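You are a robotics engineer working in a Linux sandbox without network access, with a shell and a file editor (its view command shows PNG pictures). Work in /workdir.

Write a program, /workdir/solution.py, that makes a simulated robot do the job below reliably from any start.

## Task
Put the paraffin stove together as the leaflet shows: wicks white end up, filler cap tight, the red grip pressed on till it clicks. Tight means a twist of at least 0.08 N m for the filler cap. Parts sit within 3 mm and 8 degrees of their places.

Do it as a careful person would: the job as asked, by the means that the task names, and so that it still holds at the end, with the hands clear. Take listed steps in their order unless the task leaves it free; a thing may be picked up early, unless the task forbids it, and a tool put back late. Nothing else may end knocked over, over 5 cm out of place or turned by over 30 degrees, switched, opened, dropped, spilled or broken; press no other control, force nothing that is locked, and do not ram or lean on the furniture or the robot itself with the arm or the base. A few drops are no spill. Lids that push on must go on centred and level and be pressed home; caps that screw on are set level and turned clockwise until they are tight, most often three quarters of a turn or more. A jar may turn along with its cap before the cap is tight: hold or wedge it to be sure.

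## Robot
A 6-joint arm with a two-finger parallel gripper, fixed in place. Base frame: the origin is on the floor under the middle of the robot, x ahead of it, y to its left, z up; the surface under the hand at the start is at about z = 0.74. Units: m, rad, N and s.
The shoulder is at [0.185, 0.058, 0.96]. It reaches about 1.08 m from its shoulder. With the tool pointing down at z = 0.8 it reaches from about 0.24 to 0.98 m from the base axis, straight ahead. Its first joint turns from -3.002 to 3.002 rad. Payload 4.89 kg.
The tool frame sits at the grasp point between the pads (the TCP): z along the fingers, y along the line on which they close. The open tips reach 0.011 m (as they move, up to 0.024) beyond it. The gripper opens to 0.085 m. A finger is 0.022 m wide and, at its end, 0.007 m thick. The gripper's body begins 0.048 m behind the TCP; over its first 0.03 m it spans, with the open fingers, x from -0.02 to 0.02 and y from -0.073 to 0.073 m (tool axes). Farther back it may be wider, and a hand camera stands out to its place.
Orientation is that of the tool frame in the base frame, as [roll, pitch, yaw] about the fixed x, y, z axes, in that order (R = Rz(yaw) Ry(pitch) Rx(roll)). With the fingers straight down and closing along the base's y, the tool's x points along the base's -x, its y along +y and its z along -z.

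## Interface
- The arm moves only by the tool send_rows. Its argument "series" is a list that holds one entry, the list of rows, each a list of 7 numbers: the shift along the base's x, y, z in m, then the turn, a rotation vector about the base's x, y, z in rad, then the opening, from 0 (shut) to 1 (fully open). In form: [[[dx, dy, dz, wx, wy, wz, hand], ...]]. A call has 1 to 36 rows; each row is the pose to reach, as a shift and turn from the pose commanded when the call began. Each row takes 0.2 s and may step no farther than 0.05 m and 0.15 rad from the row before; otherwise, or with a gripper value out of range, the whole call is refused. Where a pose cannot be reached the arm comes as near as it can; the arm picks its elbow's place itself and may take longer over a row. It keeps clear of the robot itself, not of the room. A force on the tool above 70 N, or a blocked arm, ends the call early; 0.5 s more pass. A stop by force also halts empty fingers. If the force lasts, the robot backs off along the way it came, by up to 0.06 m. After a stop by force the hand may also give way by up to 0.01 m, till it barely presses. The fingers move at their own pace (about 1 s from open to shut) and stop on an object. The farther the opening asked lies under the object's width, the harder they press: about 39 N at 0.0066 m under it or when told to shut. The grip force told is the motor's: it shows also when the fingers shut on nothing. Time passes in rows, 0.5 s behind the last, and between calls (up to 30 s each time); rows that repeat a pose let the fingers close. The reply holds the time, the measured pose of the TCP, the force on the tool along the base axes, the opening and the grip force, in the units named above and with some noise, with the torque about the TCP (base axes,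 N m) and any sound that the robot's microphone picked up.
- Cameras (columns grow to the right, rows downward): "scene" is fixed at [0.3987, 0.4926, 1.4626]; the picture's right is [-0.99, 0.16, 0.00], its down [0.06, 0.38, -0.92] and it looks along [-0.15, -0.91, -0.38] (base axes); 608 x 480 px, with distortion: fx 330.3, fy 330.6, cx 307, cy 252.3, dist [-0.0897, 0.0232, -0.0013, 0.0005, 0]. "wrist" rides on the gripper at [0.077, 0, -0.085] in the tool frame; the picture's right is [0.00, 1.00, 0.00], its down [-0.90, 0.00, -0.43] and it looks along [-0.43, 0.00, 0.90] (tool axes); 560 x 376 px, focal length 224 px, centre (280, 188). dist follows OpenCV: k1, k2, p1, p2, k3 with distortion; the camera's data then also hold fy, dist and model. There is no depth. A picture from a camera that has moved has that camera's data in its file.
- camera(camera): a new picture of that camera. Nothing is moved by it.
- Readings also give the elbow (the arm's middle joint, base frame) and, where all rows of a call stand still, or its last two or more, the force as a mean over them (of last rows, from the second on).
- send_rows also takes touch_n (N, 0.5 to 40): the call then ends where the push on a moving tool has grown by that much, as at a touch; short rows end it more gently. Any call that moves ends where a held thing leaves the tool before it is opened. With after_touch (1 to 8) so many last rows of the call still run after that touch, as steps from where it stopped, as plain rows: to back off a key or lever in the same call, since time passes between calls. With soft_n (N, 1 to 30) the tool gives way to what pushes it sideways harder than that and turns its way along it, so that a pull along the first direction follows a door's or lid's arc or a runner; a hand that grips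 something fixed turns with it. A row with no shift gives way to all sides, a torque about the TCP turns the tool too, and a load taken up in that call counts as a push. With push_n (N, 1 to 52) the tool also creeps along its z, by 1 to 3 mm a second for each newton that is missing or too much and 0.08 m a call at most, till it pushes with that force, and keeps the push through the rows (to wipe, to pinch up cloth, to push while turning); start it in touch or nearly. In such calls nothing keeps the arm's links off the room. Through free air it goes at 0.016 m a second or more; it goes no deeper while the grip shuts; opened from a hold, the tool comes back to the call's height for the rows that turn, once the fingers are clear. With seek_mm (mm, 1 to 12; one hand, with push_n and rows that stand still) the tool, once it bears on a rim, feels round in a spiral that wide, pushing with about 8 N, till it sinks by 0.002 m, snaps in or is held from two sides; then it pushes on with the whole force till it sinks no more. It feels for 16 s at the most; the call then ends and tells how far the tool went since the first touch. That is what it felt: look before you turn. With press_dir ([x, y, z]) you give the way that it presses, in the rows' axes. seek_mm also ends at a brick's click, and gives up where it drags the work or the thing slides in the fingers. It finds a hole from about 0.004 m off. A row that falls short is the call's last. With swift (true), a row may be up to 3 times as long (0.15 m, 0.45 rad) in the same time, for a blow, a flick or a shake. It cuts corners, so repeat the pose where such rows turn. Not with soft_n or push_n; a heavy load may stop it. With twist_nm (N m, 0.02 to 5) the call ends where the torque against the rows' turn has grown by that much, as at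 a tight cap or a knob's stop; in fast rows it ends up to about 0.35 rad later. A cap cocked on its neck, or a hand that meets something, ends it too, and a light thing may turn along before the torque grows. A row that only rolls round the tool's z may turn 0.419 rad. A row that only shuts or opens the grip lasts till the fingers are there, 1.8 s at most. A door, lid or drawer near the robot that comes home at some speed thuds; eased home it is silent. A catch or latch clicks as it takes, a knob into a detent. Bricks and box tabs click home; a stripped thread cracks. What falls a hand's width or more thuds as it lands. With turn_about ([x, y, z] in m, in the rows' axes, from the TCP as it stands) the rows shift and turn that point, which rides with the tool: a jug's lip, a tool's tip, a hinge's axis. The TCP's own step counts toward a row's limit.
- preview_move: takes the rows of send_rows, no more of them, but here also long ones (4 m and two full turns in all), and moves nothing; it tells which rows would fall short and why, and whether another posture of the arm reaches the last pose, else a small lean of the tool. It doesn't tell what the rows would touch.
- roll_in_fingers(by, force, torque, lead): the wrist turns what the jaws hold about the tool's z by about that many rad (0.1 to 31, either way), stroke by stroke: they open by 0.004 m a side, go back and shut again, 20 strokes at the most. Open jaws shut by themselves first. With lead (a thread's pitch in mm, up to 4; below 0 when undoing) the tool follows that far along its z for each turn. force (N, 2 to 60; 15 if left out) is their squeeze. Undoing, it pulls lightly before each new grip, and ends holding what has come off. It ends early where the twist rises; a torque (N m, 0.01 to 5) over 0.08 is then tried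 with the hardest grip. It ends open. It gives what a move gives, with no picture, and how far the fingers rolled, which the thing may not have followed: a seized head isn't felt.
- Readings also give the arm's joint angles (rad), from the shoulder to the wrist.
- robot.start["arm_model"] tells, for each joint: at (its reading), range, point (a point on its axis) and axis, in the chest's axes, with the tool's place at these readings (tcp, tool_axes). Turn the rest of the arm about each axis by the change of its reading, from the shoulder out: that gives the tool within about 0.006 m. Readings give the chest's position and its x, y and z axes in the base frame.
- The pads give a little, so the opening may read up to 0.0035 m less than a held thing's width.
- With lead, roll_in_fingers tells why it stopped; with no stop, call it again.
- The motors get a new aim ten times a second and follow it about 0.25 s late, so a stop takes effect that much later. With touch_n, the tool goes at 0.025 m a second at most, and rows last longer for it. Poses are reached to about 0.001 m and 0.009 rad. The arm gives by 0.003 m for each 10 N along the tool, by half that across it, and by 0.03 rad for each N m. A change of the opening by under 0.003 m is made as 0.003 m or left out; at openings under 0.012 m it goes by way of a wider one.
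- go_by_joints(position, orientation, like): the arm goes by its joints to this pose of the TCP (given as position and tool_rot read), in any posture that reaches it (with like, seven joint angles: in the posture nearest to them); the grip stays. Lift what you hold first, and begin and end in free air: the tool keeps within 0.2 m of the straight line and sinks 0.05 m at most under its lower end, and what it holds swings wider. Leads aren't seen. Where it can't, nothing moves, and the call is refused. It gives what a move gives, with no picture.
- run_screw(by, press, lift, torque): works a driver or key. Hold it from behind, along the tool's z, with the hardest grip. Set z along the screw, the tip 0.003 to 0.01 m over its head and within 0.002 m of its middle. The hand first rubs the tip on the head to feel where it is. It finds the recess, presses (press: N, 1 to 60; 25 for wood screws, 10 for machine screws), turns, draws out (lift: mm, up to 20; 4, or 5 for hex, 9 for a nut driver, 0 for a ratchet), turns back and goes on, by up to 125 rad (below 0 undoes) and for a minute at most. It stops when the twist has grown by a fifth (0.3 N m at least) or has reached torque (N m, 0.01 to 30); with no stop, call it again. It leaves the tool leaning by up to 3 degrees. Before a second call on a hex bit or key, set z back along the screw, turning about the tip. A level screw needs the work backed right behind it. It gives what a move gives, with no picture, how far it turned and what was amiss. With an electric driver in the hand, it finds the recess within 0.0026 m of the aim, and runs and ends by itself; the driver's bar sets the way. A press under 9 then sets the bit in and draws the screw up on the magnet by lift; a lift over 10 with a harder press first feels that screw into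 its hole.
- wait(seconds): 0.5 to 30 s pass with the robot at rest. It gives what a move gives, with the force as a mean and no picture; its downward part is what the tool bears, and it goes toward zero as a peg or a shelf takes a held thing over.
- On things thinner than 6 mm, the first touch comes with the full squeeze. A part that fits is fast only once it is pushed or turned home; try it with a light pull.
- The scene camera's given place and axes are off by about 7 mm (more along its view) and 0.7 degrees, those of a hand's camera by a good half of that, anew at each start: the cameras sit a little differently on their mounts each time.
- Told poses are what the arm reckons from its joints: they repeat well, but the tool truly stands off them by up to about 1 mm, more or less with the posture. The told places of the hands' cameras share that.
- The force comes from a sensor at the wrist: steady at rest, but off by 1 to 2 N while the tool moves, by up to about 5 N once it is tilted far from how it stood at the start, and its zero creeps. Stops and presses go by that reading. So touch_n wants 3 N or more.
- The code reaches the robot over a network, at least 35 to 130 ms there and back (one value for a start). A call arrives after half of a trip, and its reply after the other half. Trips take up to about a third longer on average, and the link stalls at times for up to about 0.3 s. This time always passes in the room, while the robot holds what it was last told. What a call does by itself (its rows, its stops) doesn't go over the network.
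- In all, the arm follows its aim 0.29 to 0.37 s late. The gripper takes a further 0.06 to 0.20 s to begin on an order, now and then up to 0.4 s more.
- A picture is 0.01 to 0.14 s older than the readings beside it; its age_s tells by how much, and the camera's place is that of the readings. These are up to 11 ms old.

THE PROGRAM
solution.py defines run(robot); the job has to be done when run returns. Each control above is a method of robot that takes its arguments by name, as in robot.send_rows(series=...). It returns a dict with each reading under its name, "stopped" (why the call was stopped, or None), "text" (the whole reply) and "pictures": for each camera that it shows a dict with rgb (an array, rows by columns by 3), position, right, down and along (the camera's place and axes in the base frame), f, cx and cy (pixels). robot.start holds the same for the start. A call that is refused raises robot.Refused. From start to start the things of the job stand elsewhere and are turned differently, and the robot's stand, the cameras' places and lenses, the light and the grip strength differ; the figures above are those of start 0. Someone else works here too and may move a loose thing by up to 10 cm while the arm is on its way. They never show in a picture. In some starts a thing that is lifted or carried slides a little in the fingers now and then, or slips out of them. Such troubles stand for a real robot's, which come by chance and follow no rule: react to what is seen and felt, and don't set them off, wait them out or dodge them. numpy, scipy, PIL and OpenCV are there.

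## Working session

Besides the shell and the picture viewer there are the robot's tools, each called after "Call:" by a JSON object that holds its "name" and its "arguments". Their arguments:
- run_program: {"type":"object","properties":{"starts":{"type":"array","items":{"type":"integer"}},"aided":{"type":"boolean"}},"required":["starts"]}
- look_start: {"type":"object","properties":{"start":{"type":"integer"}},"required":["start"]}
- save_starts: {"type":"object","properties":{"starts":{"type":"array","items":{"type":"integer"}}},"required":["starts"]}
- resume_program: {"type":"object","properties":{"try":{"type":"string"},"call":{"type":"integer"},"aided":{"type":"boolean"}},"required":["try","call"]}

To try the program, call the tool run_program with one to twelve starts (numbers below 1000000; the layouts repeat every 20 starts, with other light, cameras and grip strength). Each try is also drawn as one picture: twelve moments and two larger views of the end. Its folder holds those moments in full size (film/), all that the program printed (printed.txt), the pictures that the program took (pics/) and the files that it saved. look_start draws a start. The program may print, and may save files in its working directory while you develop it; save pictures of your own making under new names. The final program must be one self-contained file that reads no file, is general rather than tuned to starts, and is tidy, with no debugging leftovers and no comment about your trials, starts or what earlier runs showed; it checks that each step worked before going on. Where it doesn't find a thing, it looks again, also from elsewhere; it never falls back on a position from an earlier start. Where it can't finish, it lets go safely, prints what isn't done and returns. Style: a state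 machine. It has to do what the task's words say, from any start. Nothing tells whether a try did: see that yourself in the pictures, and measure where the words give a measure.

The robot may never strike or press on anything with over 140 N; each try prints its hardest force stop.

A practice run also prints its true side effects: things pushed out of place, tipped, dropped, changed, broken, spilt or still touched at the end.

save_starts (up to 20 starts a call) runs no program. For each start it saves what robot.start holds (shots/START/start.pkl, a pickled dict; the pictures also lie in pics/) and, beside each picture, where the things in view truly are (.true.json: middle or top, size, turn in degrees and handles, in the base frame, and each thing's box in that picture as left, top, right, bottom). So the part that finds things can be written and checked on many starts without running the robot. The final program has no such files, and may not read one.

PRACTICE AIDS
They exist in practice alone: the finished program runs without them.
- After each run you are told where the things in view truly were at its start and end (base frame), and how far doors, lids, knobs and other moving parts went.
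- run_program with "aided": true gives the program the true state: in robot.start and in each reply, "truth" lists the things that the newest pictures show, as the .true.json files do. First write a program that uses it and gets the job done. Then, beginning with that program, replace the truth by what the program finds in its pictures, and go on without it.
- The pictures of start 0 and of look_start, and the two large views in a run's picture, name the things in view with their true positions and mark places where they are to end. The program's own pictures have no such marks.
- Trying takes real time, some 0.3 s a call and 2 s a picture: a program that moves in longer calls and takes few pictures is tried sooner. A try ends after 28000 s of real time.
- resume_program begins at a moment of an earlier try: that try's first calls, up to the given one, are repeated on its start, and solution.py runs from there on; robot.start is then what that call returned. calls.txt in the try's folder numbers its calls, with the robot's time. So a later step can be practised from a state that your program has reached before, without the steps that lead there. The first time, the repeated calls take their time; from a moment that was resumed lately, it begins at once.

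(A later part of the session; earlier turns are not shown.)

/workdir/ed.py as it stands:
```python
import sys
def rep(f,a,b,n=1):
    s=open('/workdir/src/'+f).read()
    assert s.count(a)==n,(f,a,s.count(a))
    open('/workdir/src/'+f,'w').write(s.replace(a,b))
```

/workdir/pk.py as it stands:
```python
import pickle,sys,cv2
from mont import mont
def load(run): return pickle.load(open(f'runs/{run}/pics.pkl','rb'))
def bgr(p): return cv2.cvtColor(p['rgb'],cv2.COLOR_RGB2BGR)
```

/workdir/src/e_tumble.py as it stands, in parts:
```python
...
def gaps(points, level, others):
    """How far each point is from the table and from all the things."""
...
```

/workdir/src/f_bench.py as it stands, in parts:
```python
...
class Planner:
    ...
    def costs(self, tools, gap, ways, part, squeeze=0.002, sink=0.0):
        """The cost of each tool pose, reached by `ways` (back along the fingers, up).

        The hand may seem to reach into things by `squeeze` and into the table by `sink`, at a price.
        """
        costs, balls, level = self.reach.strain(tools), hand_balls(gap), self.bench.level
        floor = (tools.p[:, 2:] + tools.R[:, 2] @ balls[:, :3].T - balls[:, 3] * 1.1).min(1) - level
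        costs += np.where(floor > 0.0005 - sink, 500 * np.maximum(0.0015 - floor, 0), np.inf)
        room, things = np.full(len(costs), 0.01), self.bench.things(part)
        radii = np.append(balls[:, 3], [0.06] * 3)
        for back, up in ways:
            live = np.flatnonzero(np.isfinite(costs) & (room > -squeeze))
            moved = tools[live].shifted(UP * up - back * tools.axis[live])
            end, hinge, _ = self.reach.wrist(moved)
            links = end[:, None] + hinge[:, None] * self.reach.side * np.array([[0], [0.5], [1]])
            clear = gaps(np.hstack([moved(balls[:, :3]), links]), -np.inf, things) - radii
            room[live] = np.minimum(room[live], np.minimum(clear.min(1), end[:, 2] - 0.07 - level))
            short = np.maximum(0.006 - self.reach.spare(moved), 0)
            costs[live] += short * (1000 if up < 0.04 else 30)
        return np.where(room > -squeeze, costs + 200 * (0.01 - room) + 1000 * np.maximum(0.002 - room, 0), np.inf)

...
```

```bash
cd /workdir && (python3 t32.py "range(18)" > v/t32_before.txt 2>&1 &) ; cp -r src /tmp/src_pre; cat src/c_view.py src/e_fit.py | sed -n 1,400p
```

```text
# ---------------------------------------------------------------- pictures

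def told_pose(picture):
    u, _, vt = np.linalg.svd(np.stack([picture[k] for k in ("right", "down", "along")], 1).astype(float))
    return Pose(picture["position"], u @ vt)


def sample(image, pixels):
    """Bilinear samples of an image at pixel places of any shape; zero outside."""
    places = np.clip(pixels, -9, 9000).astype(np.float32).reshape(-1, 2)
    count = len(places)
    grid = np.concatenate([places, np.zeros((-count % 512 + 512, 2), np.float32)]).reshape(-1, 512, 2)
    values = cv2.remap(image, grid, None, cv2.INTER_LINEAR)
    return values.reshape(-1, *image.shape[2:])[:count].reshape(*pixels.shape[:-1], *image.shape[2:])


def doubled(directions):
    """Directions with their angles doubled, which makes opposite ones alike."""
    x, y = directions[..., 0], directions[..., 1]
    return np.stack([x * x - y * y, 2 * x * y], -1)


def hand_hulls(gap):
    """Convex pieces, in the tool frame, that cover what the wrist camera sees of the hand."""
    tip, half = tip_reach(gap), gap / 2

    def slab(side, x, inner, outer, z):
        return [(a, side * b, z) for a in (-x, x) for b in (inner, outer)]

    tip -= 0.001
    hulls = [slab(1, 0.021, -0.04, 0.04, -0.054) + slab(1, 0.04, -0.04, 0.04, -0.085)]
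    for side in (-1, 1):
        hulls += [slab(side, 0.011, half, half + 0.007, tip) + slab(side, 0.011, half, half + 0.007, tip - 0.04),
                  slab(side, 0.007, half + 0.002, half + 0.014, tip - 0.007)
                  + slab(side, 0.007, half + 0.002, half + 0.015, tip - 0.04),
                  slab(side, 0.01, half + 0.002, half + 0.014, tip - 0.038)
                  + slab(side, 0.018, half, half + 0.014, tip - 0.052) + slab(side, 0.018, 0.005, 0.02, -0.072),
                  slab(side, 0.007, half + 0.01, half + 0.031, tip - 0.041)
                  + slab(side, 0.007, 0.035, 0.066 + 0.1 * gap, -0.058 - 0.25 * gap)
                  + slab(side, 0.007, 0.035, 0.06, -0.09)]
    return [np.array(h) for h in hulls]


class View:
    """A picture with its camera. `error` corrects the told camera by a shift and a turn."""

    def __init__(self, picture, error=np.zeros(6), tool=None, gap=FULL_GAP):
        self.picture, self.told, self.tool, self.gap = picture, told_pose(picture), tool, gap
        self.size = np.array(picture["rgb"].shape[1::-1])
        self.rgb = cv2.GaussianBlur(picture["rgb"].astype(np.float32), (0, 0), 0.6)
        self.tone = np.sqrt(self.rgb + 8) * 20
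        self.grain = 1.5 + float(np.median(np.linalg.norm(np.diff(self.tone, axis=0), axis=2)))
        self.fields, self.known = {}, None
        self.correct(error)

    def correct(self, error):
        self.error = np.array(error)
        self.camera = self.camera_with(error)
        self.fields.clear()
        self.free = np.ones(self.rgb.shape[:2], np.float32)
        self.free[:3], self.free[-3:], self.free[:, :3], self.free[:, -3:] = 0, 0, 0, 0
        if self.tool is not None:
            for hull in hand_hulls(self.gap):
                corners = np.clip(self.project(self.tool(hull)), -3000, 3000)
                cv2.fillConvexPoly(self.free, cv2.convexHull(np.round(corners).astype(np.int32)), 0)
            self.free = cv2.erode(self.free, np.ones((3, 3)))

    def camera_with(self, error):
        return self.told @ Pose(error[:3], turn(error[3:6]))

    def project(self, points, error=None):
        camera, error = (self.camera, self.error) if error is None else (self.camera_with(error), error)
        local = (points - camera.p) @ camera.R
        xy = local[..., :2] / np.maximum(local[..., 2:], 1e-3)
        picture = self.picture
        if "dist" in picture:
            k1, k2 = picture["dist"][:2]
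            r2 = np.minimum((xy ** 2).sum(-1, keepdims=True), 3)
            xy = xy * (1 + k1 * r2 + k2 * r2 ** 2)
        focal = np.array([picture["f"], picture.get("fy", picture["f"])])
        return xy * focal + [picture["cx"], picture["cy"]]

    def without(self, things):
        """This view, blind to edges along the outlines of these things, so that nothing else is fitted to them."""
        view = View(self.picture, self.error, self.tool, self.gap)
        view.known = np.zeros((*self.free.shape, 2), np.float32)
        for shape, pose in things:
            edges = in_sight(shape, pose, self, [thing for thing in things if thing[1] is not pose])
            ends = [self.project(pose(edges[:, :3] + edges[:, 3:6] * s)) for s in (-0.003, 0.003)]
            for a, b in zip(*ends):
                way = doubled(unit(b - a)[::-1] * [-1, 1])
                cv2.line(view.known, np.round(a).astype(int), np.round(b).astype(int), way.tolist(), 2)
        return view

    def novel(self, pixels, normals):
        """Whether edges at these places would be other than the known ones."""
        return self.known is None or (sample(self.known, pixels) * doubled(normals)).sum(-1) < 0.6

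    def sees(self, points):
        return sample(self.free, self.project(points)) > 0.9

    def colour(self, points):
        return sample(self.rgb, self.project(points))

    def tints(self, points, table):
        """Colours against the table's, as logarithms: red over green, blue over green, brightness."""
        ratio = np.log(((self.rgb if points is None else self.colour(points)) + 6) / (table + 6))
        return ratio[..., [0, 2, 1]] - ratio[..., 1:2] * [1, 1, 0]

    def table_colour(self):
        """The commonest of the cool colours in sight."""
        colours = self.rgb[self.free > 0] + 6
        colours = colours[(colours[:, 2] > 0.95 * colours[:, 0]) & (colours[:, 1] > 60)]
        cells = np.round(np.log(colours[:, ::2] / colours[:, 1:2]) / 0.025) @ [1, 1000]
        values, counts = np.unique(cells, return_counts=True)
        return np.median(colours[cells == values[counts.argmax()]], 0) - 6

    def field(self, blur):
        """Edge directions as doubled angles, with strong and moderate edges counting nearly alike."""
        if blur not in self.fields:
            smooth = cv2.GaussianBlur(self.tone, (0, 0), 0.5 + 0.25 * blur)
            gx, gy = (cv2.Sobel(smooth, cv2.CV_32F, *d, scale=0.125) for d in ((1, 0), (0, 1)))
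            field = doubled(np.stack([gx, gy], -1)).sum(2)
            strength = np.linalg.norm(field, axis=2)
            nearby = cv2.GaussianBlur(cv2.dilate(strength, np.ones((3, 3))), (0, 0), 1.0)
            field *= (self.free / (nearby + 25 + 4 * np.median(strength)))[..., None]
            if self.known is not None:
                field -= self.known * np.maximum((field * self.known).sum(2, keepdims=True), 0)
            self.fields[blur] = cv2.GaussianBlur(field, (0, 0), blur) if blur else field
        return self.fields[blur]

    def normals(self, points, tangents, error=None):
        pixels = self.project(points, error)
        along = unit(self.project(points + 1e-4 * tangents, error) - pixels)
        return pixels, np.stack([-along[..., 1], along[..., 0]], -1)

    def agreement(self, points, tangents, blur):
        """For each model point, how well a picture edge runs along it (-1 to 1), and if it is in sight."""
        pixels, n = self.normals(points, tangents)
        return (sample(self.field(blur), pixels) * doubled(n)).sum(-1), sample(self.free, pixels)

    def edges_near(self, points, tangents, signs, span, error=None):
        """The picture edge within `span` pixels of each model point: how clear it is, place and normal.

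        A row of `signs` that is not zero says how the colour has to change from inside to outside.
        """
        pixels, n = self.normals(points, tangents, error)
        steps = np.arange(-span - 0.5, span + 0.51, 0.25)
        profile = sample(self.tone, pixels[:, None] + n[:, None] * steps[:, None])
        slope, steps = profile[:, 4:] - profile[:, :-4], steps[2:-2]
        strength = np.where(signs.any(1)[:, None], (slope * signs[:, None]).sum(2), np.linalg.norm(slope, axis=2))
        peak = (strength[:, 1:-1] >= strength[:, :-2]) & (strength[:, 1:-1] > strength[:, 2:])
        merit = np.where(peak, strength[:, 1:-1], 0) * np.exp(-0.7 * (steps[1:-1] / span) ** 2)
        best, rows = merit.argmax(1) + 1, np.arange(len(points))
        before, top, after = (strength[rows, best + k] for k in (-1, 0, 1))
        offset = steps[best] + 0.125 * np.clip((before - after) / np.minimum(before - 2 * top + after, -1e-6), -1, 1)
        places = pixels + n * offset[:, None]
        found = (merit.max(1) > 0) & (sample(self.free, places) > 0.9) & self.novel(places, n)
        return found * np.clip(top / self.grain - 1, 0, 1), places, n


# ---------------------------------------------------------------- fitting shapes to pictures

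STANDING = 0.98  # the upward part of the axis of a thing that stands
SEATED = [0.001, 0.001, 0.002, 0.01, 0.01, 0.01]  # how far a part in a seat or a hole may be off


def unhidden(points, view, others):
    """Which points the view can see; `others` are (shape, pose) pairs that may hide them."""
    clear = view.sees(points)
    for shape, pose in others:
        back = pose.inv()
        clear[clear] &= ~shape.hides(back(view.camera.p), back(points[clear]))
    return clear


def in_sight(shape, pose, view, others=()):
    edges = shape.outline(pose.inv()(view.camera.p))
    points = pose(edges[:, :3])
    return edges[unhidden(points, view, others) & view.novel(*view.normals(points, edges[:, 3:6] @ pose.R.T))]


class Fit:
    """The pose that lays a shape's edges onto those in the pictures.

    `slack` says how far the pose may be off (shift and turn, in `frame`), and `play` how far the camera
    may be. `support` is the share of the `count` edge points in sight that the pictures bear out.
    """

    def __init__(self, shape, pose, views, slack, others=(), frame=None, play=np.zeros(6), spans=(5, 3, 2, 1.5)):
        self.shape, self.views, self.frame = shape, views, frame or Pose(pose.p)
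        self.local = self.frame.inv() @ pose
        self.scale = np.concatenate([slack, play])
        self.state = np.zeros(12)
        for span in spans:
            self.match(span, others)
            self.solve(span)
        self.pose, self.change = self.unpack(self.state)
        self.borne = self.clarity * (abs(self.misses(self.state)) < 0.9)
        self.support = float(self.borne.sum() / max(self.count, 12))

    def evidence(self, bar):
        """How much more of the edges is borne out than the share `bar`; edges that coincide count once."""
        shares = [[]]
        for _, _, places, _ in self.pairs:
            _, cell, crowd = np.unique(np.round(places / 3) @ [1, 1000], return_inverse=True, return_counts=True)
            shares.append(1 / crowd[cell])
        return float(np.concatenate(shares) @ (self.borne - bar))

    def unpack(self, state):
        step = state * self.scale
        return self.frame @ Pose(step[:3], turn(step[3:6])) @ self.local, step[6:]

    def match(self, span, others):
        self.pairs, self.clarity, self.count = [], np.zeros(0), 0
        pose, change = self.unpack(self.state)
        for view in self.views:
            edges = in_sight(self.shape, pose, view, others)
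            if len(edges):
                signs = edges[:, 9:] * (pose.tilt < 0.6 or span > 1.5)
                clarity, places, normals = view.edges_near(pose(edges[:, :3]), edges[:, 3:6] @ pose.R.T, signs, span,
                                                           view.error + change)
                self.pairs.append((view, edges[:, :3], places, normals))
                self.clarity = np.concatenate([self.clarity, clarity])
                self.count += len(edges)

    def misses(self, state):
        pose, change = self.unpack(state)
        return np.concatenate([[]] + [((view.project(pose(points), view.error + change) - places) * normals).sum(1)
                                      for view, points, places, normals in self.pairs])

    def solve(self, span):
        """One step of robust least squares, with the slack as the prior."""
        free = np.flatnonzero(self.scale)
        misses = self.misses(self.state)
        slopes = np.stack([(self.misses(self.state + 0.01 * np.eye(12)[k]) - misses) / 0.01 for k in free], 1)
        step = np.zeros(len(free))
        for width in np.linspace(0.5, 0.25, 6) * span:
            weights = 1.5 * self.clarity / (1 + ((misses + slopes @ step) / width) ** 2)
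            normal = slopes.T @ (slopes * weights[:, None]) + np.eye(len(free))
            step = -np.linalg.solve(normal, slopes.T @ (weights * misses) + self.state[free])
        self.state[free] += step


def fit_camera(shape, pose, views):
    """Fit a thing and the camera's mounting together, and correct the views: the Fit and the mounting's error."""
    results = []
    for guess in 0.007 * np.vstack([np.zeros(6), np.eye(6)[:3], -np.eye(6)[:3]]):
        for view in views:
            view.correct(guess)
        start = Pose(pose.p + at_height(views[0].told.R @ guess[:3], 0), pose.R)
        fit = Fit(shape, start, views, [0.01, 0.01, 0, 0, 0, 0.03], play=[0.006] * 3 + [0.008] * 3,
                  spans=(12, 10, 8, 6, 4, 3, 2, 1.5, 1.5))
        results.append((fit, guess + fit.change))
    fit, error = max(results, key=lambda result: result[0].support)
    for view in views:
        view.correct(error)
    return fit, error


def turned_right(shape, pose, views, others=()):
    """The best fit of the stove among the eight turns at which its wick tubes look alike."""
    return max((Fit(shape, pose @ Pose(R=yawed(angle)), views, [0.002, 0.002, 0, 0, 0, 0.02], others, spans=(3, 2, 1.5))
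                for angle in np.arange(8) * TAU / 8), key=lambda fit: fit.support)


def fit_held(kind, pose, view, others, doubt):
    """Fit a part in the fingers, `doubt` from where it is believed, allowing that it has slid down or swung."""
    pinch = view.tool @ Pose([0, 0, tip_reach(view.gap) - 0.009])
    slack = np.array([0.001, 0.0007, 0.0003, 0.008, 0.02, 0.008]) + doubt * np.array([1, 0, 1, 0, 15, 0])
    still = Fit(kind.shape, pose, [view], slack, others, pinch)
    edges = kind.shape.outline(pose.inv()(view.camera.p))
    lever = np.linalg.norm(pose(edges[:, :3]) - pinch.p, axis=1).max()
    guesses, scores = [], []
    for swing in np.arange(-12, 13) * 0.003 / lever if kind.period or doubt else (-0.02, 0, 0.02):
        for slide in np.arange(-3 * doubt, min(kind.shape.height - kind.tips - 0.002, 0.024), 0.0015):
            guess = pinch @ Pose(R=pitched(swing)) @ pinch.inv() @ pose.shifted(-UP * slide)
            fit, seen = view.agreement(guess(edges[:, :3]), edges[:, 3:6] @ guess.R.T, 1)
            guesses.append((guess, np.array([slide, swing * lever])))
            scores.append((fit * seen).sum() / (seen.sum() + 0.2 * len(edges)) - 0.1 * abs(swing))
    picks = []
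    for k in np.argsort(scores)[::-1]:
        if len(picks) < 4 and all(abs(guesses[k][1] - move).sum() > 0.005 for _, move in picks):
            picks.append(guesses[k])
    slid = max((Fit(kind.shape, guess, [view], [0.0003 + doubt, 0.0007, 0.0015, 0.008, 0.02, 0.008], others, pinch,
                    spans=(3, 2, 1.5)) for guess, _ in picks), key=lambda fit: fit.support)
    return slid if slid.support > still.support + 0.1 else still


def colour_match(kind, pose, views, table, others=(), shade=0.0):
    """How well the pictures show the kind's colour at this pose, from 0 to 1; it may be darker by `shade`."""
    match, standing = 1.0, pose.axis[2] > STANDING
    if standing and kind is STOVE_POST:
        return match  # a standing post mirrors the things round it and has no colour of its own
    for coat in kind.coats[:1] if standing else kind.coats:
        points = pose(coat.points)
        values = np.concatenate([coat.likeness(view.tints(points, table), shade)[unhidden(points, view, others)]
                                 for view in views])
        match *= values.sum() / max(len(values), 3) if coat is kind.coat else (values.sum() + 3) / (len(values) + 3)
    return float(match)


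def likely_spots(kind, view, table, centre, span):
    """Upright poses round `centre` at which colour and edges suggest the kind, the best first."""
    steps = np.arange(-span, span, 0.004)
    spots = centre + np.stack([*np.meshgrid(steps, steps), np.zeros((len(steps),) * 2)], -1).reshape(-1, 3)
    coat = kind.coat
    spots = spots[view.sees(spots + coat.points[0]) | view.sees(spots + coat.points[3])]
    skin = spots[:, None] + coat.points
    seen = view.sees(skin)
    colour = (coat.likeness(view.tints(skin, table)) * seen).sum(1) / np.maximum(seen.sum(1), 0.6 * len(coat.points))
    keep = np.argsort(-colour)[:min(600 if kind.period else 3000, (colour > 0.3).sum())]
    spots, colour = spots[keep], colour[keep]
    angles = np.arange(0, kind.period, 0.1) if kind.period else np.zeros(1)
    scores = np.zeros((len(angles), len(spots)))
    for row, angle in zip(scores, angles):
        edges = spun(kind.shape.edges[::1 + len(kind.shape.edges) // 150], angle)
        points = spots[:, None] + edges[:, :3]
        fit, seen = view.agreement(points, edges[:, 3:6], 2)
        seen *= ((view.camera.p - points) * edges[:, 6:9]).sum(2) >= 0
        row[:] = colour ** 0.5 * (fit * seen).sum(1) / (seen.sum(1) + 0.1 * len(edges))
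    best, poses = scores.max(0), []
    while len(poses) < 3 and len(best) and best.max() > 0.04:
        k = best.argmax()
        poses.append(Pose(spots[k], yawed(angles[scores[:, k].argmax()])))
        best[np.linalg.norm(spots - spots[k], axis=1) < 0.012] = 0
    return poses


def on_table(kind, pose, views, table, others):
    """Whether bare table shows round a thing that stands at this pose."""
    points = pose(hoop(kind.shape.radius + 0.012, 0, count=24))
    others = [*others, (kind.shape, pose)]
    tints = np.concatenate([view.tints(points, table)[unhidden(points, view, others)] for view in views])
    return (abs(tints[:, :2]).max(1) < 0.06).sum() > 0.25 * len(tints)


def search(kind, views, table, centre, span, others=(), height_slack=0.0):
    """Where the kind stands upright, within `span` of `centre`: a Fit, or None."""
    best, merit = None, 0.0
    slack = [0.006, 0.006, height_slack, 0, 0, 0.1 * bool(kind.period)]
    for view in views:
        for pose in likely_spots(kind, view, table, centre, span):
            fit = Fit(kind.shape, pose, views, slack, others)
            colour = colour_match(kind, fit.pose, views, table, others)
            free = all(shape.distance(place.inv()(fit.pose(kind.coat.points))).min() > 0 for shape, place in others)
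            if (free and fit.support > 0.45 and colour > 0.4 and fit.support * colour ** 0.3 > merit
                    and on_table(kind, fit.pose, views, table, others)):
                best, merit = fit, fit.support * colour ** 0.3
    return best


def bare_table(points, views, table):
    """Which points of the table's plane some view shows to be bare."""
    return np.any([view.sees(points) & (abs(view.tints(points, table)[..., :2]).max(-1) < 0.06) for view in views], 0)


def find_leaflet(stove, views, table):
    """The pose of the leaflet that leans behind the stove, from the line where its paper begins; or None."""
    grid = np.stack(np.meshgrid(np.arange(-0.36, -0.13, 0.004), np.arange(-0.5, 0.5, 0.004), 0), -1)[:, :, 0]
    points = stove(grid)
    paper = np.any([view.sees(points) & (PAPER.likeness(view.tints(points, table)) > 0.5) for view in views], 0)
    paper &= ~bare_table(points, views, table)
    paper = grid[cv2.morphologyEx(paper.astype(np.uint8), cv2.MORPH_OPEN, np.ones((5, 2))) > 0]
    if len(paper) < 100:
        return None
    bands = []
    for angle in np.arange(-0.35, 0.35, 0.025):
        turned = paper @ yawed(angle)
        front = np.percentile(turned[:, 0], 99.5)
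        bands.append((turned[turned[:, 0] > front - 0.025, 1], front, angle))
    band, front, angle = max(bands, key=lambda found: len(found[0]))
    foot = Pose([front, (band.min() + band.max()) / 2, 0], pitched(-0.33))
    return stove @ Pose(R=yawed(angle)) @ foot


def green_spots(view, height):
    """The places at this height that look most like the stove's green tank, the best first."""
    steps = np.arange(-1.2, 1.2, 0.01)
    grid = np.stack([*np.meshgrid(steps, steps), np.full((len(steps),) * 2, height)], -1)
    red, green, blue = np.moveaxis(view.colour(grid), -1, 0)
    mask = ((green > 1.25 * red + 2) & (green > 1.1 * blue + 2)).astype(np.float32)
    score = (cv2.blur(mask, (25, 25)) - cv2.blur(mask, (45, 45))) * (np.linalg.norm(grid[..., :2], axis=2) < 1.2)
    spots = []
    while len(spots) < 3 and score.max() > 0.03:
        spots.append(grid[np.unravel_index(score.argmax(), score.shape)])
        score[np.linalg.norm(grid - spots[-1], axis=2) < 0.25] = 0
    return spots
```

```bash
cd /workdir && cat src/e_tumble.py; cat dev.py; head -30 drops.py; nproc
```

```text
# ---------------------------------------------------------------- finding a part that has fallen

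class Hull:
    """The free places above the table that show a coat's colour in nearly all the views."""

    STEP = 0.004

    def __init__(self, coat, views, table, centre, span, others):
        self.corner = centre - [span, span, 0]
        self.cells = np.zeros((int(2 * span / self.STEP),) * 2 + (70,), bool)
        maps = [coat.likeness(view.tints(None, table)).astype(np.float32) for view in views]
        layer, found = self.corner + self.STEP * (np.argwhere(~self.cells[..., :1]) + 0.5), []
        for rise in self.STEP * np.arange(self.cells.shape[2]):
            places = layer + UP * rise
            pixels = [view.project(places) for view in views]
            seen = np.array([sample(view.free, at) for view, at in zip(views, pixels)])
            votes = (seen * [sample(like, at) for like, at in zip(maps, pixels)]).sum(0)
            against = seen.sum(0) - votes
            keep = (against < 0.3 * len(views) + 0.5) & (votes > np.maximum(1.2 * against, 1.2))
            keep[keep] = gaps(places[keep], centre[2], others) > 0
            found.append((places[keep], votes[keep]))
        self.places, self.votes = map(np.concatenate, zip(*found))
        self.cells[self.index(self.places)] = True
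        self.cells = binary_dilation(self.cells)

    def index(self, points):
        steps = np.clip((points - self.corner) / self.STEP, 0, np.array(self.cells.shape) - 1).astype(int)
        return tuple(np.moveaxis(steps, -1, 0))

    def share(self, points):
        return self.cells[self.index(points)].mean(-1)


def rarity(points):
    """Weights that keep a large crowd of points from drowning a small one."""
    _, cell, crowd = np.unique(np.round(points / 0.02) @ [1, 1e3, 1e6], return_inverse=True, return_counts=True)
    return crowd[cell] ** -0.7


def in_batches(function, *arrays, size=2000):
    """The function over long arrays, a stretch at a time, to spare memory."""
    return np.concatenate([function(*(array[k:k + size] for array in arrays))
                           for k in range(0, max(len(arrays[0]), 1), size)])


def draw(random, weights, count):
    return random.choice(len(weights), count, p=weights / weights.sum())


def rough_merit(kind, middles, axes, views, table, blur):
    """How well edges and colour bear out each of many poses."""
    shape, across = kind.shape, axes.transpose(0, 2, 1)
    edges, axis = shape.edges[::1 + len(shape.edges) // (30 if len(shape.walls) else 80)], axes[:, None, :, 2]

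    def placed(points):
        return middles[:, None] + (points - shape.middle) @ across

    fits, counts, colours = 0, 0, 0
    for view in views:
        points, tangents = [placed(edges[:, :3])], [edges[:, 3:6] @ across]
        for _, _, radius, _, foot, top in shape.walls[:1]:
            spine = placed(np.linspace(foot, top, 4 + int((top - foot) / 0.01))[1:-1, None] * UP)
            side = np.cross(axis, view.camera.p - spine)
            near = np.minimum(radius / (np.linalg.norm(side, axis=2, keepdims=True) + 1e-6), 1)
            for sign in (-1, 1):
                points.append(spine + radius * (near * np.cross(unit(side), axis)
                                                + sign * np.sqrt(1 - near ** 2) * unit(side)))
                tangents.append(np.broadcast_to(axis, spine.shape))
        fit, seen = view.agreement(np.hstack(points), np.hstack(tangents), blur)
        fits, counts = fits + (fit * seen).mean(1), counts + seen.mean(1)
        colours += seen.mean(1) * np.array([coat.likeness(view.tints(placed(coat.points), table)).mean(1)
                                            for coat in kind.coats])
    colours /= counts + 0.01
    colours[1:] = np.maximum(colours[1:], 0.7 * (axes[:, 2, 2] > STANDING))
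    return (fits / (counts + 1) + 0.03 * blur) * colours.prod(0)


def gaps(points, level, others):
    """How far each point is from the table and from all the things."""
    every = points.reshape(-1, 3)
    gap = every[:, 2] - level
    for shape, pose in others:
        local = pose.inv()(every)
        near = (flat(local) < shape.radius + 0.07) & (local[:, 2] < shape.height + 0.07)
        gap[near] = np.minimum(gap[near], in_batches(shape.distance, local[near], size=10000))
    return gap.reshape(points.shape[:-1])


def coloured_guesses(kind, hulls, random, count=40000):
    """Middles and axes of random poses that put the kind's colours where the views show them."""
    shape, found = kind.shape, []
    weights = rarity(hulls[0].places) * hulls[0].votes ** 2
    tilts = np.where(random.random(count) < 0.6, random.choice([0, 0.5, 0.5, 1], count) * np.pi,
                     np.arccos(random.uniform(-1, 1, count)))
    spins = random.uniform(0, TAU, (2, count))
    axes = Rotation.from_euler("ZYZ", np.stack([spins[0], tilts, spins[1]], 1)).as_matrix()
    skins = [(coat.points - shape.middle) @ axes.transpose(0, 2, 1) for coat in kind.coats]
    depth = (axes[:, 2] @ (shape.cloud[::1 + len(shape.cloud) // 60] - shape.middle).T).min(1)
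    for k in range(24):
        middles = hulls[0].places[draw(random, weights, count)] - skins[0][:, k % skins[0].shape[1]]
        keep = middles[:, 2] + depth > hulls[0].corner[2] - 0.006
        for hull, skin in zip(hulls, skins):
            tested = keep & ((hull is hulls[0]) | (axes[:, 2, 2] < STANDING))
            keep[tested] = hull.share(middles[tested, None] + skin[tested]) > 0.6
        found.append((middles[keep], axes[keep]))
    middles, axes = map(np.concatenate, zip(*found))
    keep = np.unique(draw(random, rarity(middles), count)) if len(middles) else []
    return middles[keep], axes[keep]


def tumbled_guesses(kind, views, table, centre, span, others):
    """Poses in any attitude that the pictures suggest."""
    random = np.random.default_rng(len(views))
    hulls = [Hull(coat, views, table, centre, span, others) for coat in kind.coats]
    if not len(hulls[0].places):
        return []
    middles, axes = coloured_guesses(kind, hulls, random)
    standing = axes[:, 2, 2] > STANDING
    return [pose for group, count in ((standing, 8), (~standing, 70 if kind.rod else 22))
            for pose in bred(kind, middles[group], axes[group], views, table, centre[2], others, random)[:count]]


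def bred(kind, middles, axes, views, table, level, others, random):
    """The poses that come of varying these and keeping the likely ones, the best first."""
    shape = kind.shape
    cloud = shape.cloud[::1 + len(shape.cloud) // 60] - shape.middle
    for blur, spread in ((4, 0.006), (3, 0.005), (3, 0.004), (2, 0.003), (2, 0.002), (1, 0.0015), (1, 0.001), (1, 0)):
        above = (middles[:, 2:] + axes[:, 2] @ cloud.T).min(1) > level - 0.003 - spread
        if not above.any():
            return []
        middles, axes = middles[above], axes[above]
        order = np.argsort(-in_batches(lambda *poses: rough_merit(kind, *poses, views, table, blur), middles, axes))
        niches = np.hstack([np.round(middles / 0.015), np.round(axes[:, :, 2] * 1.2)])[order]
        order = order[np.sort(np.unique(niches, axis=0, return_index=True)[1])][:1500]
        room = gaps(middles[order, None] + cloud @ axes[order].transpose(0, 2, 1), level, others)
        order = order[((room < -0.003 - spread).mean(1) < 0.1) & (room.min(1) < 0.012 + 2 * spread)][:200]
        middles, axes = middles[order], axes[order]
        if spread and len(order):
            steps = random.normal(size=(len(order), 25, 6)) * spread * random.uniform(0.3, 1.3, (len(order), 25, 1))
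            steps[:, 0] = 0
            middles = (middles[:, None] + steps[..., :3]).reshape(-1, 3)
            axes = turn(steps[..., 3:].reshape(-1, 3) / kind.size) @ np.repeat(axes, 25, 0)
    return [Pose(middle - axis @ shape.middle, axis) for middle, axis in zip(middles, axes)]


def fit_loose(kind, pose, views, others):
    """Fit a part that may have any attitude."""
    shape = kind.shape
    slack = [0.003] * 3 + [0.003 / kind.size] * 3
    return Fit(shape, pose, views, slack, others, Pose(pose(shape.middle)), spans=(3, 3, 2, 1.5))


def rests(shape, pose, level, others):
    """Whether a thing could lie like this: sunk into nothing, and borne on all sides of its middle."""
    points = pose(shape.cloud)
    gap = gaps(points, level, others)
    touching = points[gap < np.where(points[:, 2] - level < 0.004, 0.003, 0.006)] - pose(shape.middle)
    ways = radial(np.arange(12) * TAU / 12)
    return gap.min() > -0.006 and (touching @ ways.T).max(0, initial=-1).min() > -0.005


def rivals(kind, pose, level):
    """Poses that are easily mistaken for this one: slid along a rod, standing or lying, and each end for end."""
    shape = kind.shape
    if kind.rod:
        poses = [pose @ Pose(UP * slide * shape.height) for slide in np.linspace(-0.18, 0.18, 11)]
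    else:
        foot = pose(shape.middle) - shape.middle
        poses = [pose, Pose(foot, yawed(pose.yaw)), Pose(at_height(foot, level), yawed(pose.yaw))]
        if shape.height > 0.9 * shape.radius:
            poses += [Pose(at_height(foot, level + shape.radius) - axes @ shape.middle, axes)
                      for axes in yawed(np.arange(8) * np.pi / 8) @ pitched(np.pi / 2)]
    return poses + [pose @ shape.flip for pose in poses]


def search_fallen(kind, views, table, centre, span, others, nests=(), hints=(), bar=0.45):
    """Fits of the kind in any attitude within `span` of `centre`, the best first.

    `nests` are poses in holes that it may have dropped into, and `hints` further poses to try.
    """
    shape, level, blinded = kind.shape, centre[2], [view.without(others) for view in views]

    def weighed(fit, weight):
        fit.colour = colour_match(kind, fit.pose, views, table, others, 0.3)
        fit.merit = fit.evidence(bar) * fit.colour * weight
        return fit

    def ranked(poses):
        fits = [fit_loose(kind, pose, blinded, others) for pose in poses]
        fits = [weighed(fit, 1 if rests(shape, fit.pose, level, others) else 0.4) for fit in fits]
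        return sorted((fit for fit in fits if fit.colour > 0.3), key=lambda fit: -fit.support - fit.merit / 50)

    fits = ranked([*tumbled_guesses(kind, blinded, table, centre, span, others), *hints])
    fits += ranked([rival for fit in apart(fits, 0.3 * shape.height)[:3] for rival in rivals(kind, fit.pose, level)])
    fits += [weighed(Fit(shape, pose, views, SEATED, others, spans=(3, 2, 1.5)), 2) for pose in nests]
    return apart(sorted((fit for fit in fits if fit.colour > 0.3 and fit.merit > 0), key=lambda fit: -fit.merit), 0.03)


def apart(fits, distance):
    """The fits without those that lie near an earlier one."""
    kept = []
    for fit in fits:
        middle = fit.shape.middle
        if all(np.linalg.norm(fit.pose(middle) - other.pose(middle)) > distance for other in kept):
            kept.append(fit)
    return kept


def bore_shown(pose, views, others):
    """How clearly the pictures show the bore of a cap at this pose; below zero where they should and don't."""
    points, score = pose(CAP_BORE[:, :3]), 0.0
    for view in views:
        if unit(pose.p - view.camera.p) @ pose.axis > 0.2:
            fit, _ = view.agreement(points, CAP_BORE[:, 3:6] @ pose.R.T, 0)
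            score += (fit - 0.3)[unhidden(points, view, others)].sum()
    return score


def settled(kind, pose, level):
    """The pose set exactly upright, if it stands nearly so on the table; a tube with its upper end as its top."""
    if kind.tube and pose.tilt > np.pi / 2:
        pose = pose @ kind.shape.flip
    if pose.tilt < 0.03 + 0.0015 / kind.size and abs(pose.p[2] - level) < 0.003:
        return Pose(at_height(pose(kind.shape.middle), level), yawed(pose.yaw))
    return pose
import glob,pickle,json,time
for f in sorted(glob.glob('/workdir/src/[a-z]_*.py')): exec(compile(open(f).read(),f,'exec'))
from pk import *
from scipy.optimize import least_squares
np.set_printoptions(precision=4,suppress=True,linewidth=200)
TB=yawed(-np.pi/4)
def overlay(view,items,scale=3,box=None,mask=False,gain=1.0,others=()):
    im=cv2.resize(np.clip(view.picture['rgb'][...,::-1]*float(gain),0,255).astype(np.uint8),None,fx=scale,fy=scale,interpolation=cv2.INTER_CUBIC)
    allp=[]
    if mask:
        m=cv2.resize(view.free,None,fx=scale,fy=scale,interpolation=cv2.INTER_NEAREST)<.5
        im[m]=im[m]*.8+np.array([40,0,40])
    for sh,po in items:
        e=in_sight(sh,po,view,others)
        px=view.project(po(e[:,:3]));allp.append(view.project(po(sh.edges[:,:3])))
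        for q in px: cv2.circle(im,tuple(np.round(((q+.5)*scale-.5)*4).astype(int).tolist()),4,(255,0,255),-1,cv2.LINE_AA,2)
    if box:
        a=np.vstack(allp);c=((a.min(0)+a.max(0))/2+.5)*scale
        im=cv2.getRectSubPix(im,(box,box),(float(round(c[0]))+.5,float(round(c[1]))+.5))
    return im
def views_of(run,err=np.zeros(6)):
    out=[]
    for p in load(run):
        if 'tool' in p: t=Pose(*p['tool']);g=p['gap']
        else:
            t=told_pose(p)@MOUNT1.inv();g=p.get('gap',0.085)
        out.append(View(p,err,t,g))
    return out
_st=pickle.load(open('/workdir/shots/1/start.pkl','rb'))
MOUNT1=Pose(_st['position'],Rotation.from_euler('xyz',_st['tool_rot']).as_matrix()).inv()@told_pose(_st['pictures']['wrist'])
def truth(s):
    T={}
    for c in ('scene','wrist'):
        for t in json.load(open(f'/workdir/shots/{s}/pics/000_{c}.true.json'))['things']:
            T.setdefault(t['name'],{})[tuple(t['centre'])]=t
    return {k:list(v.values()) for k,v in T.items()}
def stove_truth(s):
    W=np.mean([t['centre'] for t in truth(s)['stove wick']],0)
    return Pose(at_height(W+TB@[.14,-.25,0],.74),yawed(.75*np.pi))
CAL1=np.array([-0.0034,0.005,-0.0007,0.0065,0.0041,-0.0019])
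def measure(name,obs,make,x0,shape=None,spans=(2,1.5,1.2,1.0),sig=None):
    """obs: list of (view,pose); make(x)->edges"""
    x=np.array(x0,float);sig=np.ones(len(x))*.01 if sig is None else np.array(sig)
    for span in spans:
        pairs=[];n=0
        for v,po in obs:
            e=make(x);keep=v.sees(po(e[:,:3]))&(((po.inv()(v.camera.p)-e[:,:3])*e[:,6:9]).sum(1)>=0)
            if shape is not None: keep&=~shape.hides(po.inv()(v.camera.p),e[:,:3],-.0012)
            if not keep.any(): continue
            ok,pl,no=v.edges_near(po(e[:,:3]),e[:,3:6]@po.R.T,e[:,9:],span)
            pairs.append((v,po,(ok>.3)&keep,pl,no));n+=keep.sum()
        def res(y):
            e=make(y);return np.concatenate([((v.project(po(e[:,:3]))-pl)*no).sum(1)[ok] for v,po,ok,pl,no in pairs]+[(y-x0)/sig])
        r=least_squares(res,x,loss='cauchy',f_scale=.4,x_scale=.001,diff_step=None);x=r.x
    print(f'{name:14s}',np.round(x*1000,2),'med %.2f'%np.median(abs(r.fun)),'sup %.2f'%((abs(r.fun)<.6).sum()/n),n)
    return x
def circ(r,z,at=(0,0),change=PLAIN,n=48,facing=0):
    a=np.arange(n)*TAU/n
    return edge_rows(at_height(at,z)+r*radial(a),radial(a+np.pi/2),change,facing)
def dsc(r,z0,z1,at=(0,0),change=PLAIN,n=48): return np.vstack([circ(r,z0,at,change,n,1),circ(r,z1,at,change,n,-1)])
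def seg(a,b,change=PLAIN,n=12,facing=0):
    a=np.array(a,float);b=np.array(b,float);s=(np.arange(n)+.5)[:,None]/n
    return edge_rows(a+(b-a)*s,np.tile(unit(b-a),(n,1)),change,facing)
def blk(x0,x1,y,z0,z1,change=PLAIN,n=12):
    c=[(x1,y),(x0,y),(x0,-y),(x1,-y),(x1,y)]
    return np.vstack([seg((*c[i],z),(*c[i+1],z),change,n,f) for i in range(4) for z,f in ((z0,1),(z1,-1))])
def calibrated(s):
    V=views_of(f'007_start{s}');S=stove_truth(s)
    f=Fit(STOVE,S,V,[.01,.01,0,0,0,.03],play=[.005]*3+[.008]*3,spans=(10,8,6,4,3,2,1.5,1.5))
    for v in V: v.correct(f.change)
    return V,f
from PIL import Image
def run_log(run): return pickle.load(open(f'/workdir/runs/{run}/log.pkl','rb'))
def run_view(run,n,log=None):
    e=(log or run_log(run))[n]
    fs=sorted(glob.glob(f'/workdir/runs/{run}/pics/*_wrist.png'),key=lambda f:int(f.split('/')[-1].split('_')[0]))
    L=len(log or run_log(run));fs=fs[len(fs)-L:]
    p=dict(e['picture'],rgb=np.array(Image.open(fs[n]).convert('RGB')))
    if run<'011': p['position']=Pose(*e['tool'])(CAMERA)
    return View(p,fixed(run)[0] if run<'011' and FIX else e['error'],Pose(*e['tool']),e['gap']),e
def bench_of(e):
    b=Bench();b.stove=Pose(*e['stove'])
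    for k in (WICK_STAND,POST_STAND):
        if k.name in e['racks']: b.racks[k]=Pose(*e['racks'][k.name])
    for p,q in zip(b.parts,e['poses']): p.pose=q and Pose(*q)
    for p,q in zip(b.parts,e.get('seated',())): p.seated=q
    if e.get('leaflet'): b.leaflet=Pose(*e['leaflet'])
    return b

FIX=False
def fixed(run): return pickle.load(open('/workdir/fix.pkl','rb'))[run]
exec(open('/workdir/dev.py').read())
import os,sys,collections
def cases(pattern='011*'):
    out=[]
    for d in sorted(glob.glob('runs/'+pattern)):
        run=os.path.basename(d);log=run_log(run);g=collections.defaultdict(list)
        for e in log:
            if e['state']=='lost' and 'centre' in e: g[e['part']].append(e['n'])
        out+=[(run,i,ns) for i,ns in g.items()]
    return out
def things(e):
    T=e['truth'];return T['things'] if isinstance(T,dict) else T
2
```

```bash
cd /workdir && sleep 240; cat v/t32_before.txt | tr '|' '\n' | wc -l; pgrep -f t32.py; tail -c 400 v/t32_before.txt
```

```text
83
t ri t38 z65 c2.0 R sl36 seat sl10 0.8s | 26 pot ri t0 z10 c0.0 U sl0 seat sl0 0.0s | 35 pot ri t0 z9 c0.1 U sl0 seat sl0 0.0s | 44 pot ri t0 z10 c0.1 U sl0 seat sl0 0.0s | 52 pot ri t62 z163 c3.9 R sl22 seat sl40 0.2s | 62 pot ri t0 z10 c0.1 U sl0 seat sl0 0.0s | 79 pot ri t0 z10 c0.1 U sl0 seat sl0 0.0s | 98 pot ri t0 z10 c0.2 U sl0 seat sl0 0.0s | 105 pot ri t21 z47 c1.3 R sl21 seat sl0 0.3s | 
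```

```bash
cd /workdir && python3 - <<'E'
from ed import rep
rep('src/f_bench.py','''            clear = gaps(np.hstack([moved(balls[:, :3]), links]), -np.inf, things) - radii
''','''            clear = gaps(np.hstack([moved(balls[:, :3]), links]), -np.inf, things) - radii
            clear[(clear < 0) & (radii == 0)] *= 3  # the fingers' corners are exact, the balls generous
''')
E
python3 t32.py "range(18)" > v/t32_after.txt 2>&1 & cd /workdir; python3 t49.py; wait; diff <(tr '|' '\n' < v/t32_before.txt | sed 's/ [0-9.]*s *$//') <(tr '|' '\n' < v/t32_after.txt | sed 's/ [0-9.]*s *$//'); grep -o NONE v/t32_after.txt | wc -l
```

```text
015_start86 red grip ['t91 s0.78 m43'] 10s
   None 0.2s
015_start87 pot ring ['t180 s0.78 m313'] 16s
   cost 33.5 rescue aside w21.4 slant 50 lean 130 tcp [-113.6    0.   -11.9] 0.4s
      place [ 0.8288 -0.4038  0.8292] tilt 72 slant 58
   cost 34.2 rescue aside w21.4 slant 50 lean 130 tcp [-113.6    0.   -11.9] 0.1s
      place [ 0.8276 -0.399   0.8292] tilt 72 slant 58
   cost 41.5 rescue aside w21.4 slant 50 lean 130 tcp [-113.6    0.   -11.9] 0.1s
      place [ 0.8288 -0.4038  0.8292] tilt 72 slant 58
   cost 42.2 rescue aside w21.4 slant 50 lean 130 tcp [-113.6    0.   -11.9] 0.1s
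      place [ 0.8276 -0.399   0.8292] tilt 72 slant 58
015_start91 wick ['t90 s0.84 m43'] 19s
   cost 12.3 rescue direct w10.5 slant 61 lean 30 tcp [-17.6   0.   66.5] 1.9s
   cost 13.4 rescue direct w10.5 slant 33 lean 60 tcp [22.5  0.  55.7] 1.8s
   cost 20.3 rescue direct w10.5 slant 61 lean 30 tcp [-17.6   0.   66.5] 1.9s
   cost 21.4 rescue direct w10.5 slant 33 lean 60 tcp [22.5  0.  55.7] 1.9s
015_start91 pot ring ['t65 s0.75 m99'] 17s
   cost 4.5 rescue direct w2.0 slant 53 lean 30 tcp [64.4 -0.  30.9] 0.1s
   cost 6.6 rescue direct w2.0 slant 51 lean 60 tcp [68.4 -0.  30.5] 0.1s
   cost 9.7 rescue direct w2.0 slant 51 lean 60 tcp [74.9 -0.  19.3] 0.1s
   cost 12.5 rescue direct w2.0 slant 53 lean 30 tcp [64.4 -0.  30.9] 0.1s
1Traceback (most recent call last):
  File "<stdin>", line 2, in <module>
  File "/workdir/ed.py", line 3, in rep
    s=open('/workdir/src/'+f).read()
      ~~~~^^^^^^^^^^^^^^^^^^^
FileNotFoundError: [Errno 2] No such file or directory: '/workdir/src/src/f_bench.py'
```

```bash
cd /workdir && python3 - <<'E'
from ed import rep
rep('f_bench.py','''            clear = gaps(np.hstack([moved(balls[:, :3]), links]), -np.inf, things) - radii
''','''            clear = gaps(np.hstack([moved(balls[:, :3]), links]), -np.inf, things) - radii
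            clear[(clear < 0) & (radii == 0)] *= 3  # the fingers' corners are exact, the balls generous
''')
E
python3 t32.py "range(18)" > v/t32_after.txt 2>&1 & cd /workdir; python3 t49.py; wait; diff <(tr '|' '\n' < v/t32_before.txt | sed 's/ [0-9.]*s *$//') <(tr '|' '\n' < v/t32_after.txt | sed 's/ [0-9.]*s *$//'); tr '|' '\n' < v/t32_after.txt | grep NONE
```

```text
015_start86 red grip ['t91 s0.78 m43'] 10s
   None 0.2s
015_start87 pot ring ['t180 s0.78 m313'] 17s
   cost 33.5 rescue aside w21.4 slant 50 lean 130 tcp [-113.6    0.   -11.9] 0.4s
      place [ 0.8288 -0.4038  0.8292] tilt 72 slant 58
   cost 34.2 rescue aside w21.4 slant 50 lean 130 tcp [-113.6    0.   -11.9] 0.1s
      place [ 0.8276 -0.399   0.8292] tilt 72 slant 58
   cost 41.5 rescue aside w21.4 slant 50 lean 130 tcp [-113.6    0.   -11.9] 0.1s
      place [ 0.8288 -0.4038  0.8292] tilt 72 slant 58
   cost 42.2 rescue aside w21.4 slant 50 lean 130 tcp [-113.6    0.   -11.9] 0.1s
      place [ 0.8276 -0.399   0.8292] tilt 72 slant 58
015_start91 wick ['t90 s0.84 m43'] 19s
   cost 27.0 rescue aside w59.0 slant 0 lean 90 tcp [15.8 -8.  30. ] 1.7s
      place [ 0.6329 -0.1972  0.7443] tilt 90 slant 0
   cost 27.2 rescue aside w10.5 slant 10 lean 80 tcp [-22.4   0.    5.8] 1.7s
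      place [ 0.6178 -0.2227  0.7453] tilt 90 slant 10
   cost 27.4 rescue aside w59.0 slant 0 lean 90 tcp [15.8  8.  30. ] 1.7s
      place [ 0.6178 -0.2227  0.7449] tilt 90 slant 15
   cost 27.6 rescue aside w10.5 slant 30 lean 120 tcp [-21.    0.    3.7] 1.6s
      place [ 0.6178 -0.2227  0.7453] tilt 90 slant 30
015_start91 pot ring ['t65 s0.75 m99'] 17s
   cost 4.5 rescue direct w2.0 slant 53 lean 30 tcp [64.4 -0.  30.9] 0.1s
   cost 6.6 rescue direct w2.0 slant 51 lean 60 tcp [68.4 -0.  30.5] 0.1s
   cost 12.5 rescue direct w2.0 slant 53 lean 30 tcp [64.4 -0.  30.9] 0.1s
   cost 14.6 rescue direct w2.0 slant 51 lean 60 tcp [68.4 -0.  30.5] 0.1s
20c20
<  29 wick t86 z94 c30.0 R sl4 aside t90 sl15 at [ 16. -10.]
---
>  29 wick t86 z94 NONE
 29 wick t86 z94 NONE 1.8s 
 49 post t88 z8 NONE 0.0s 
```

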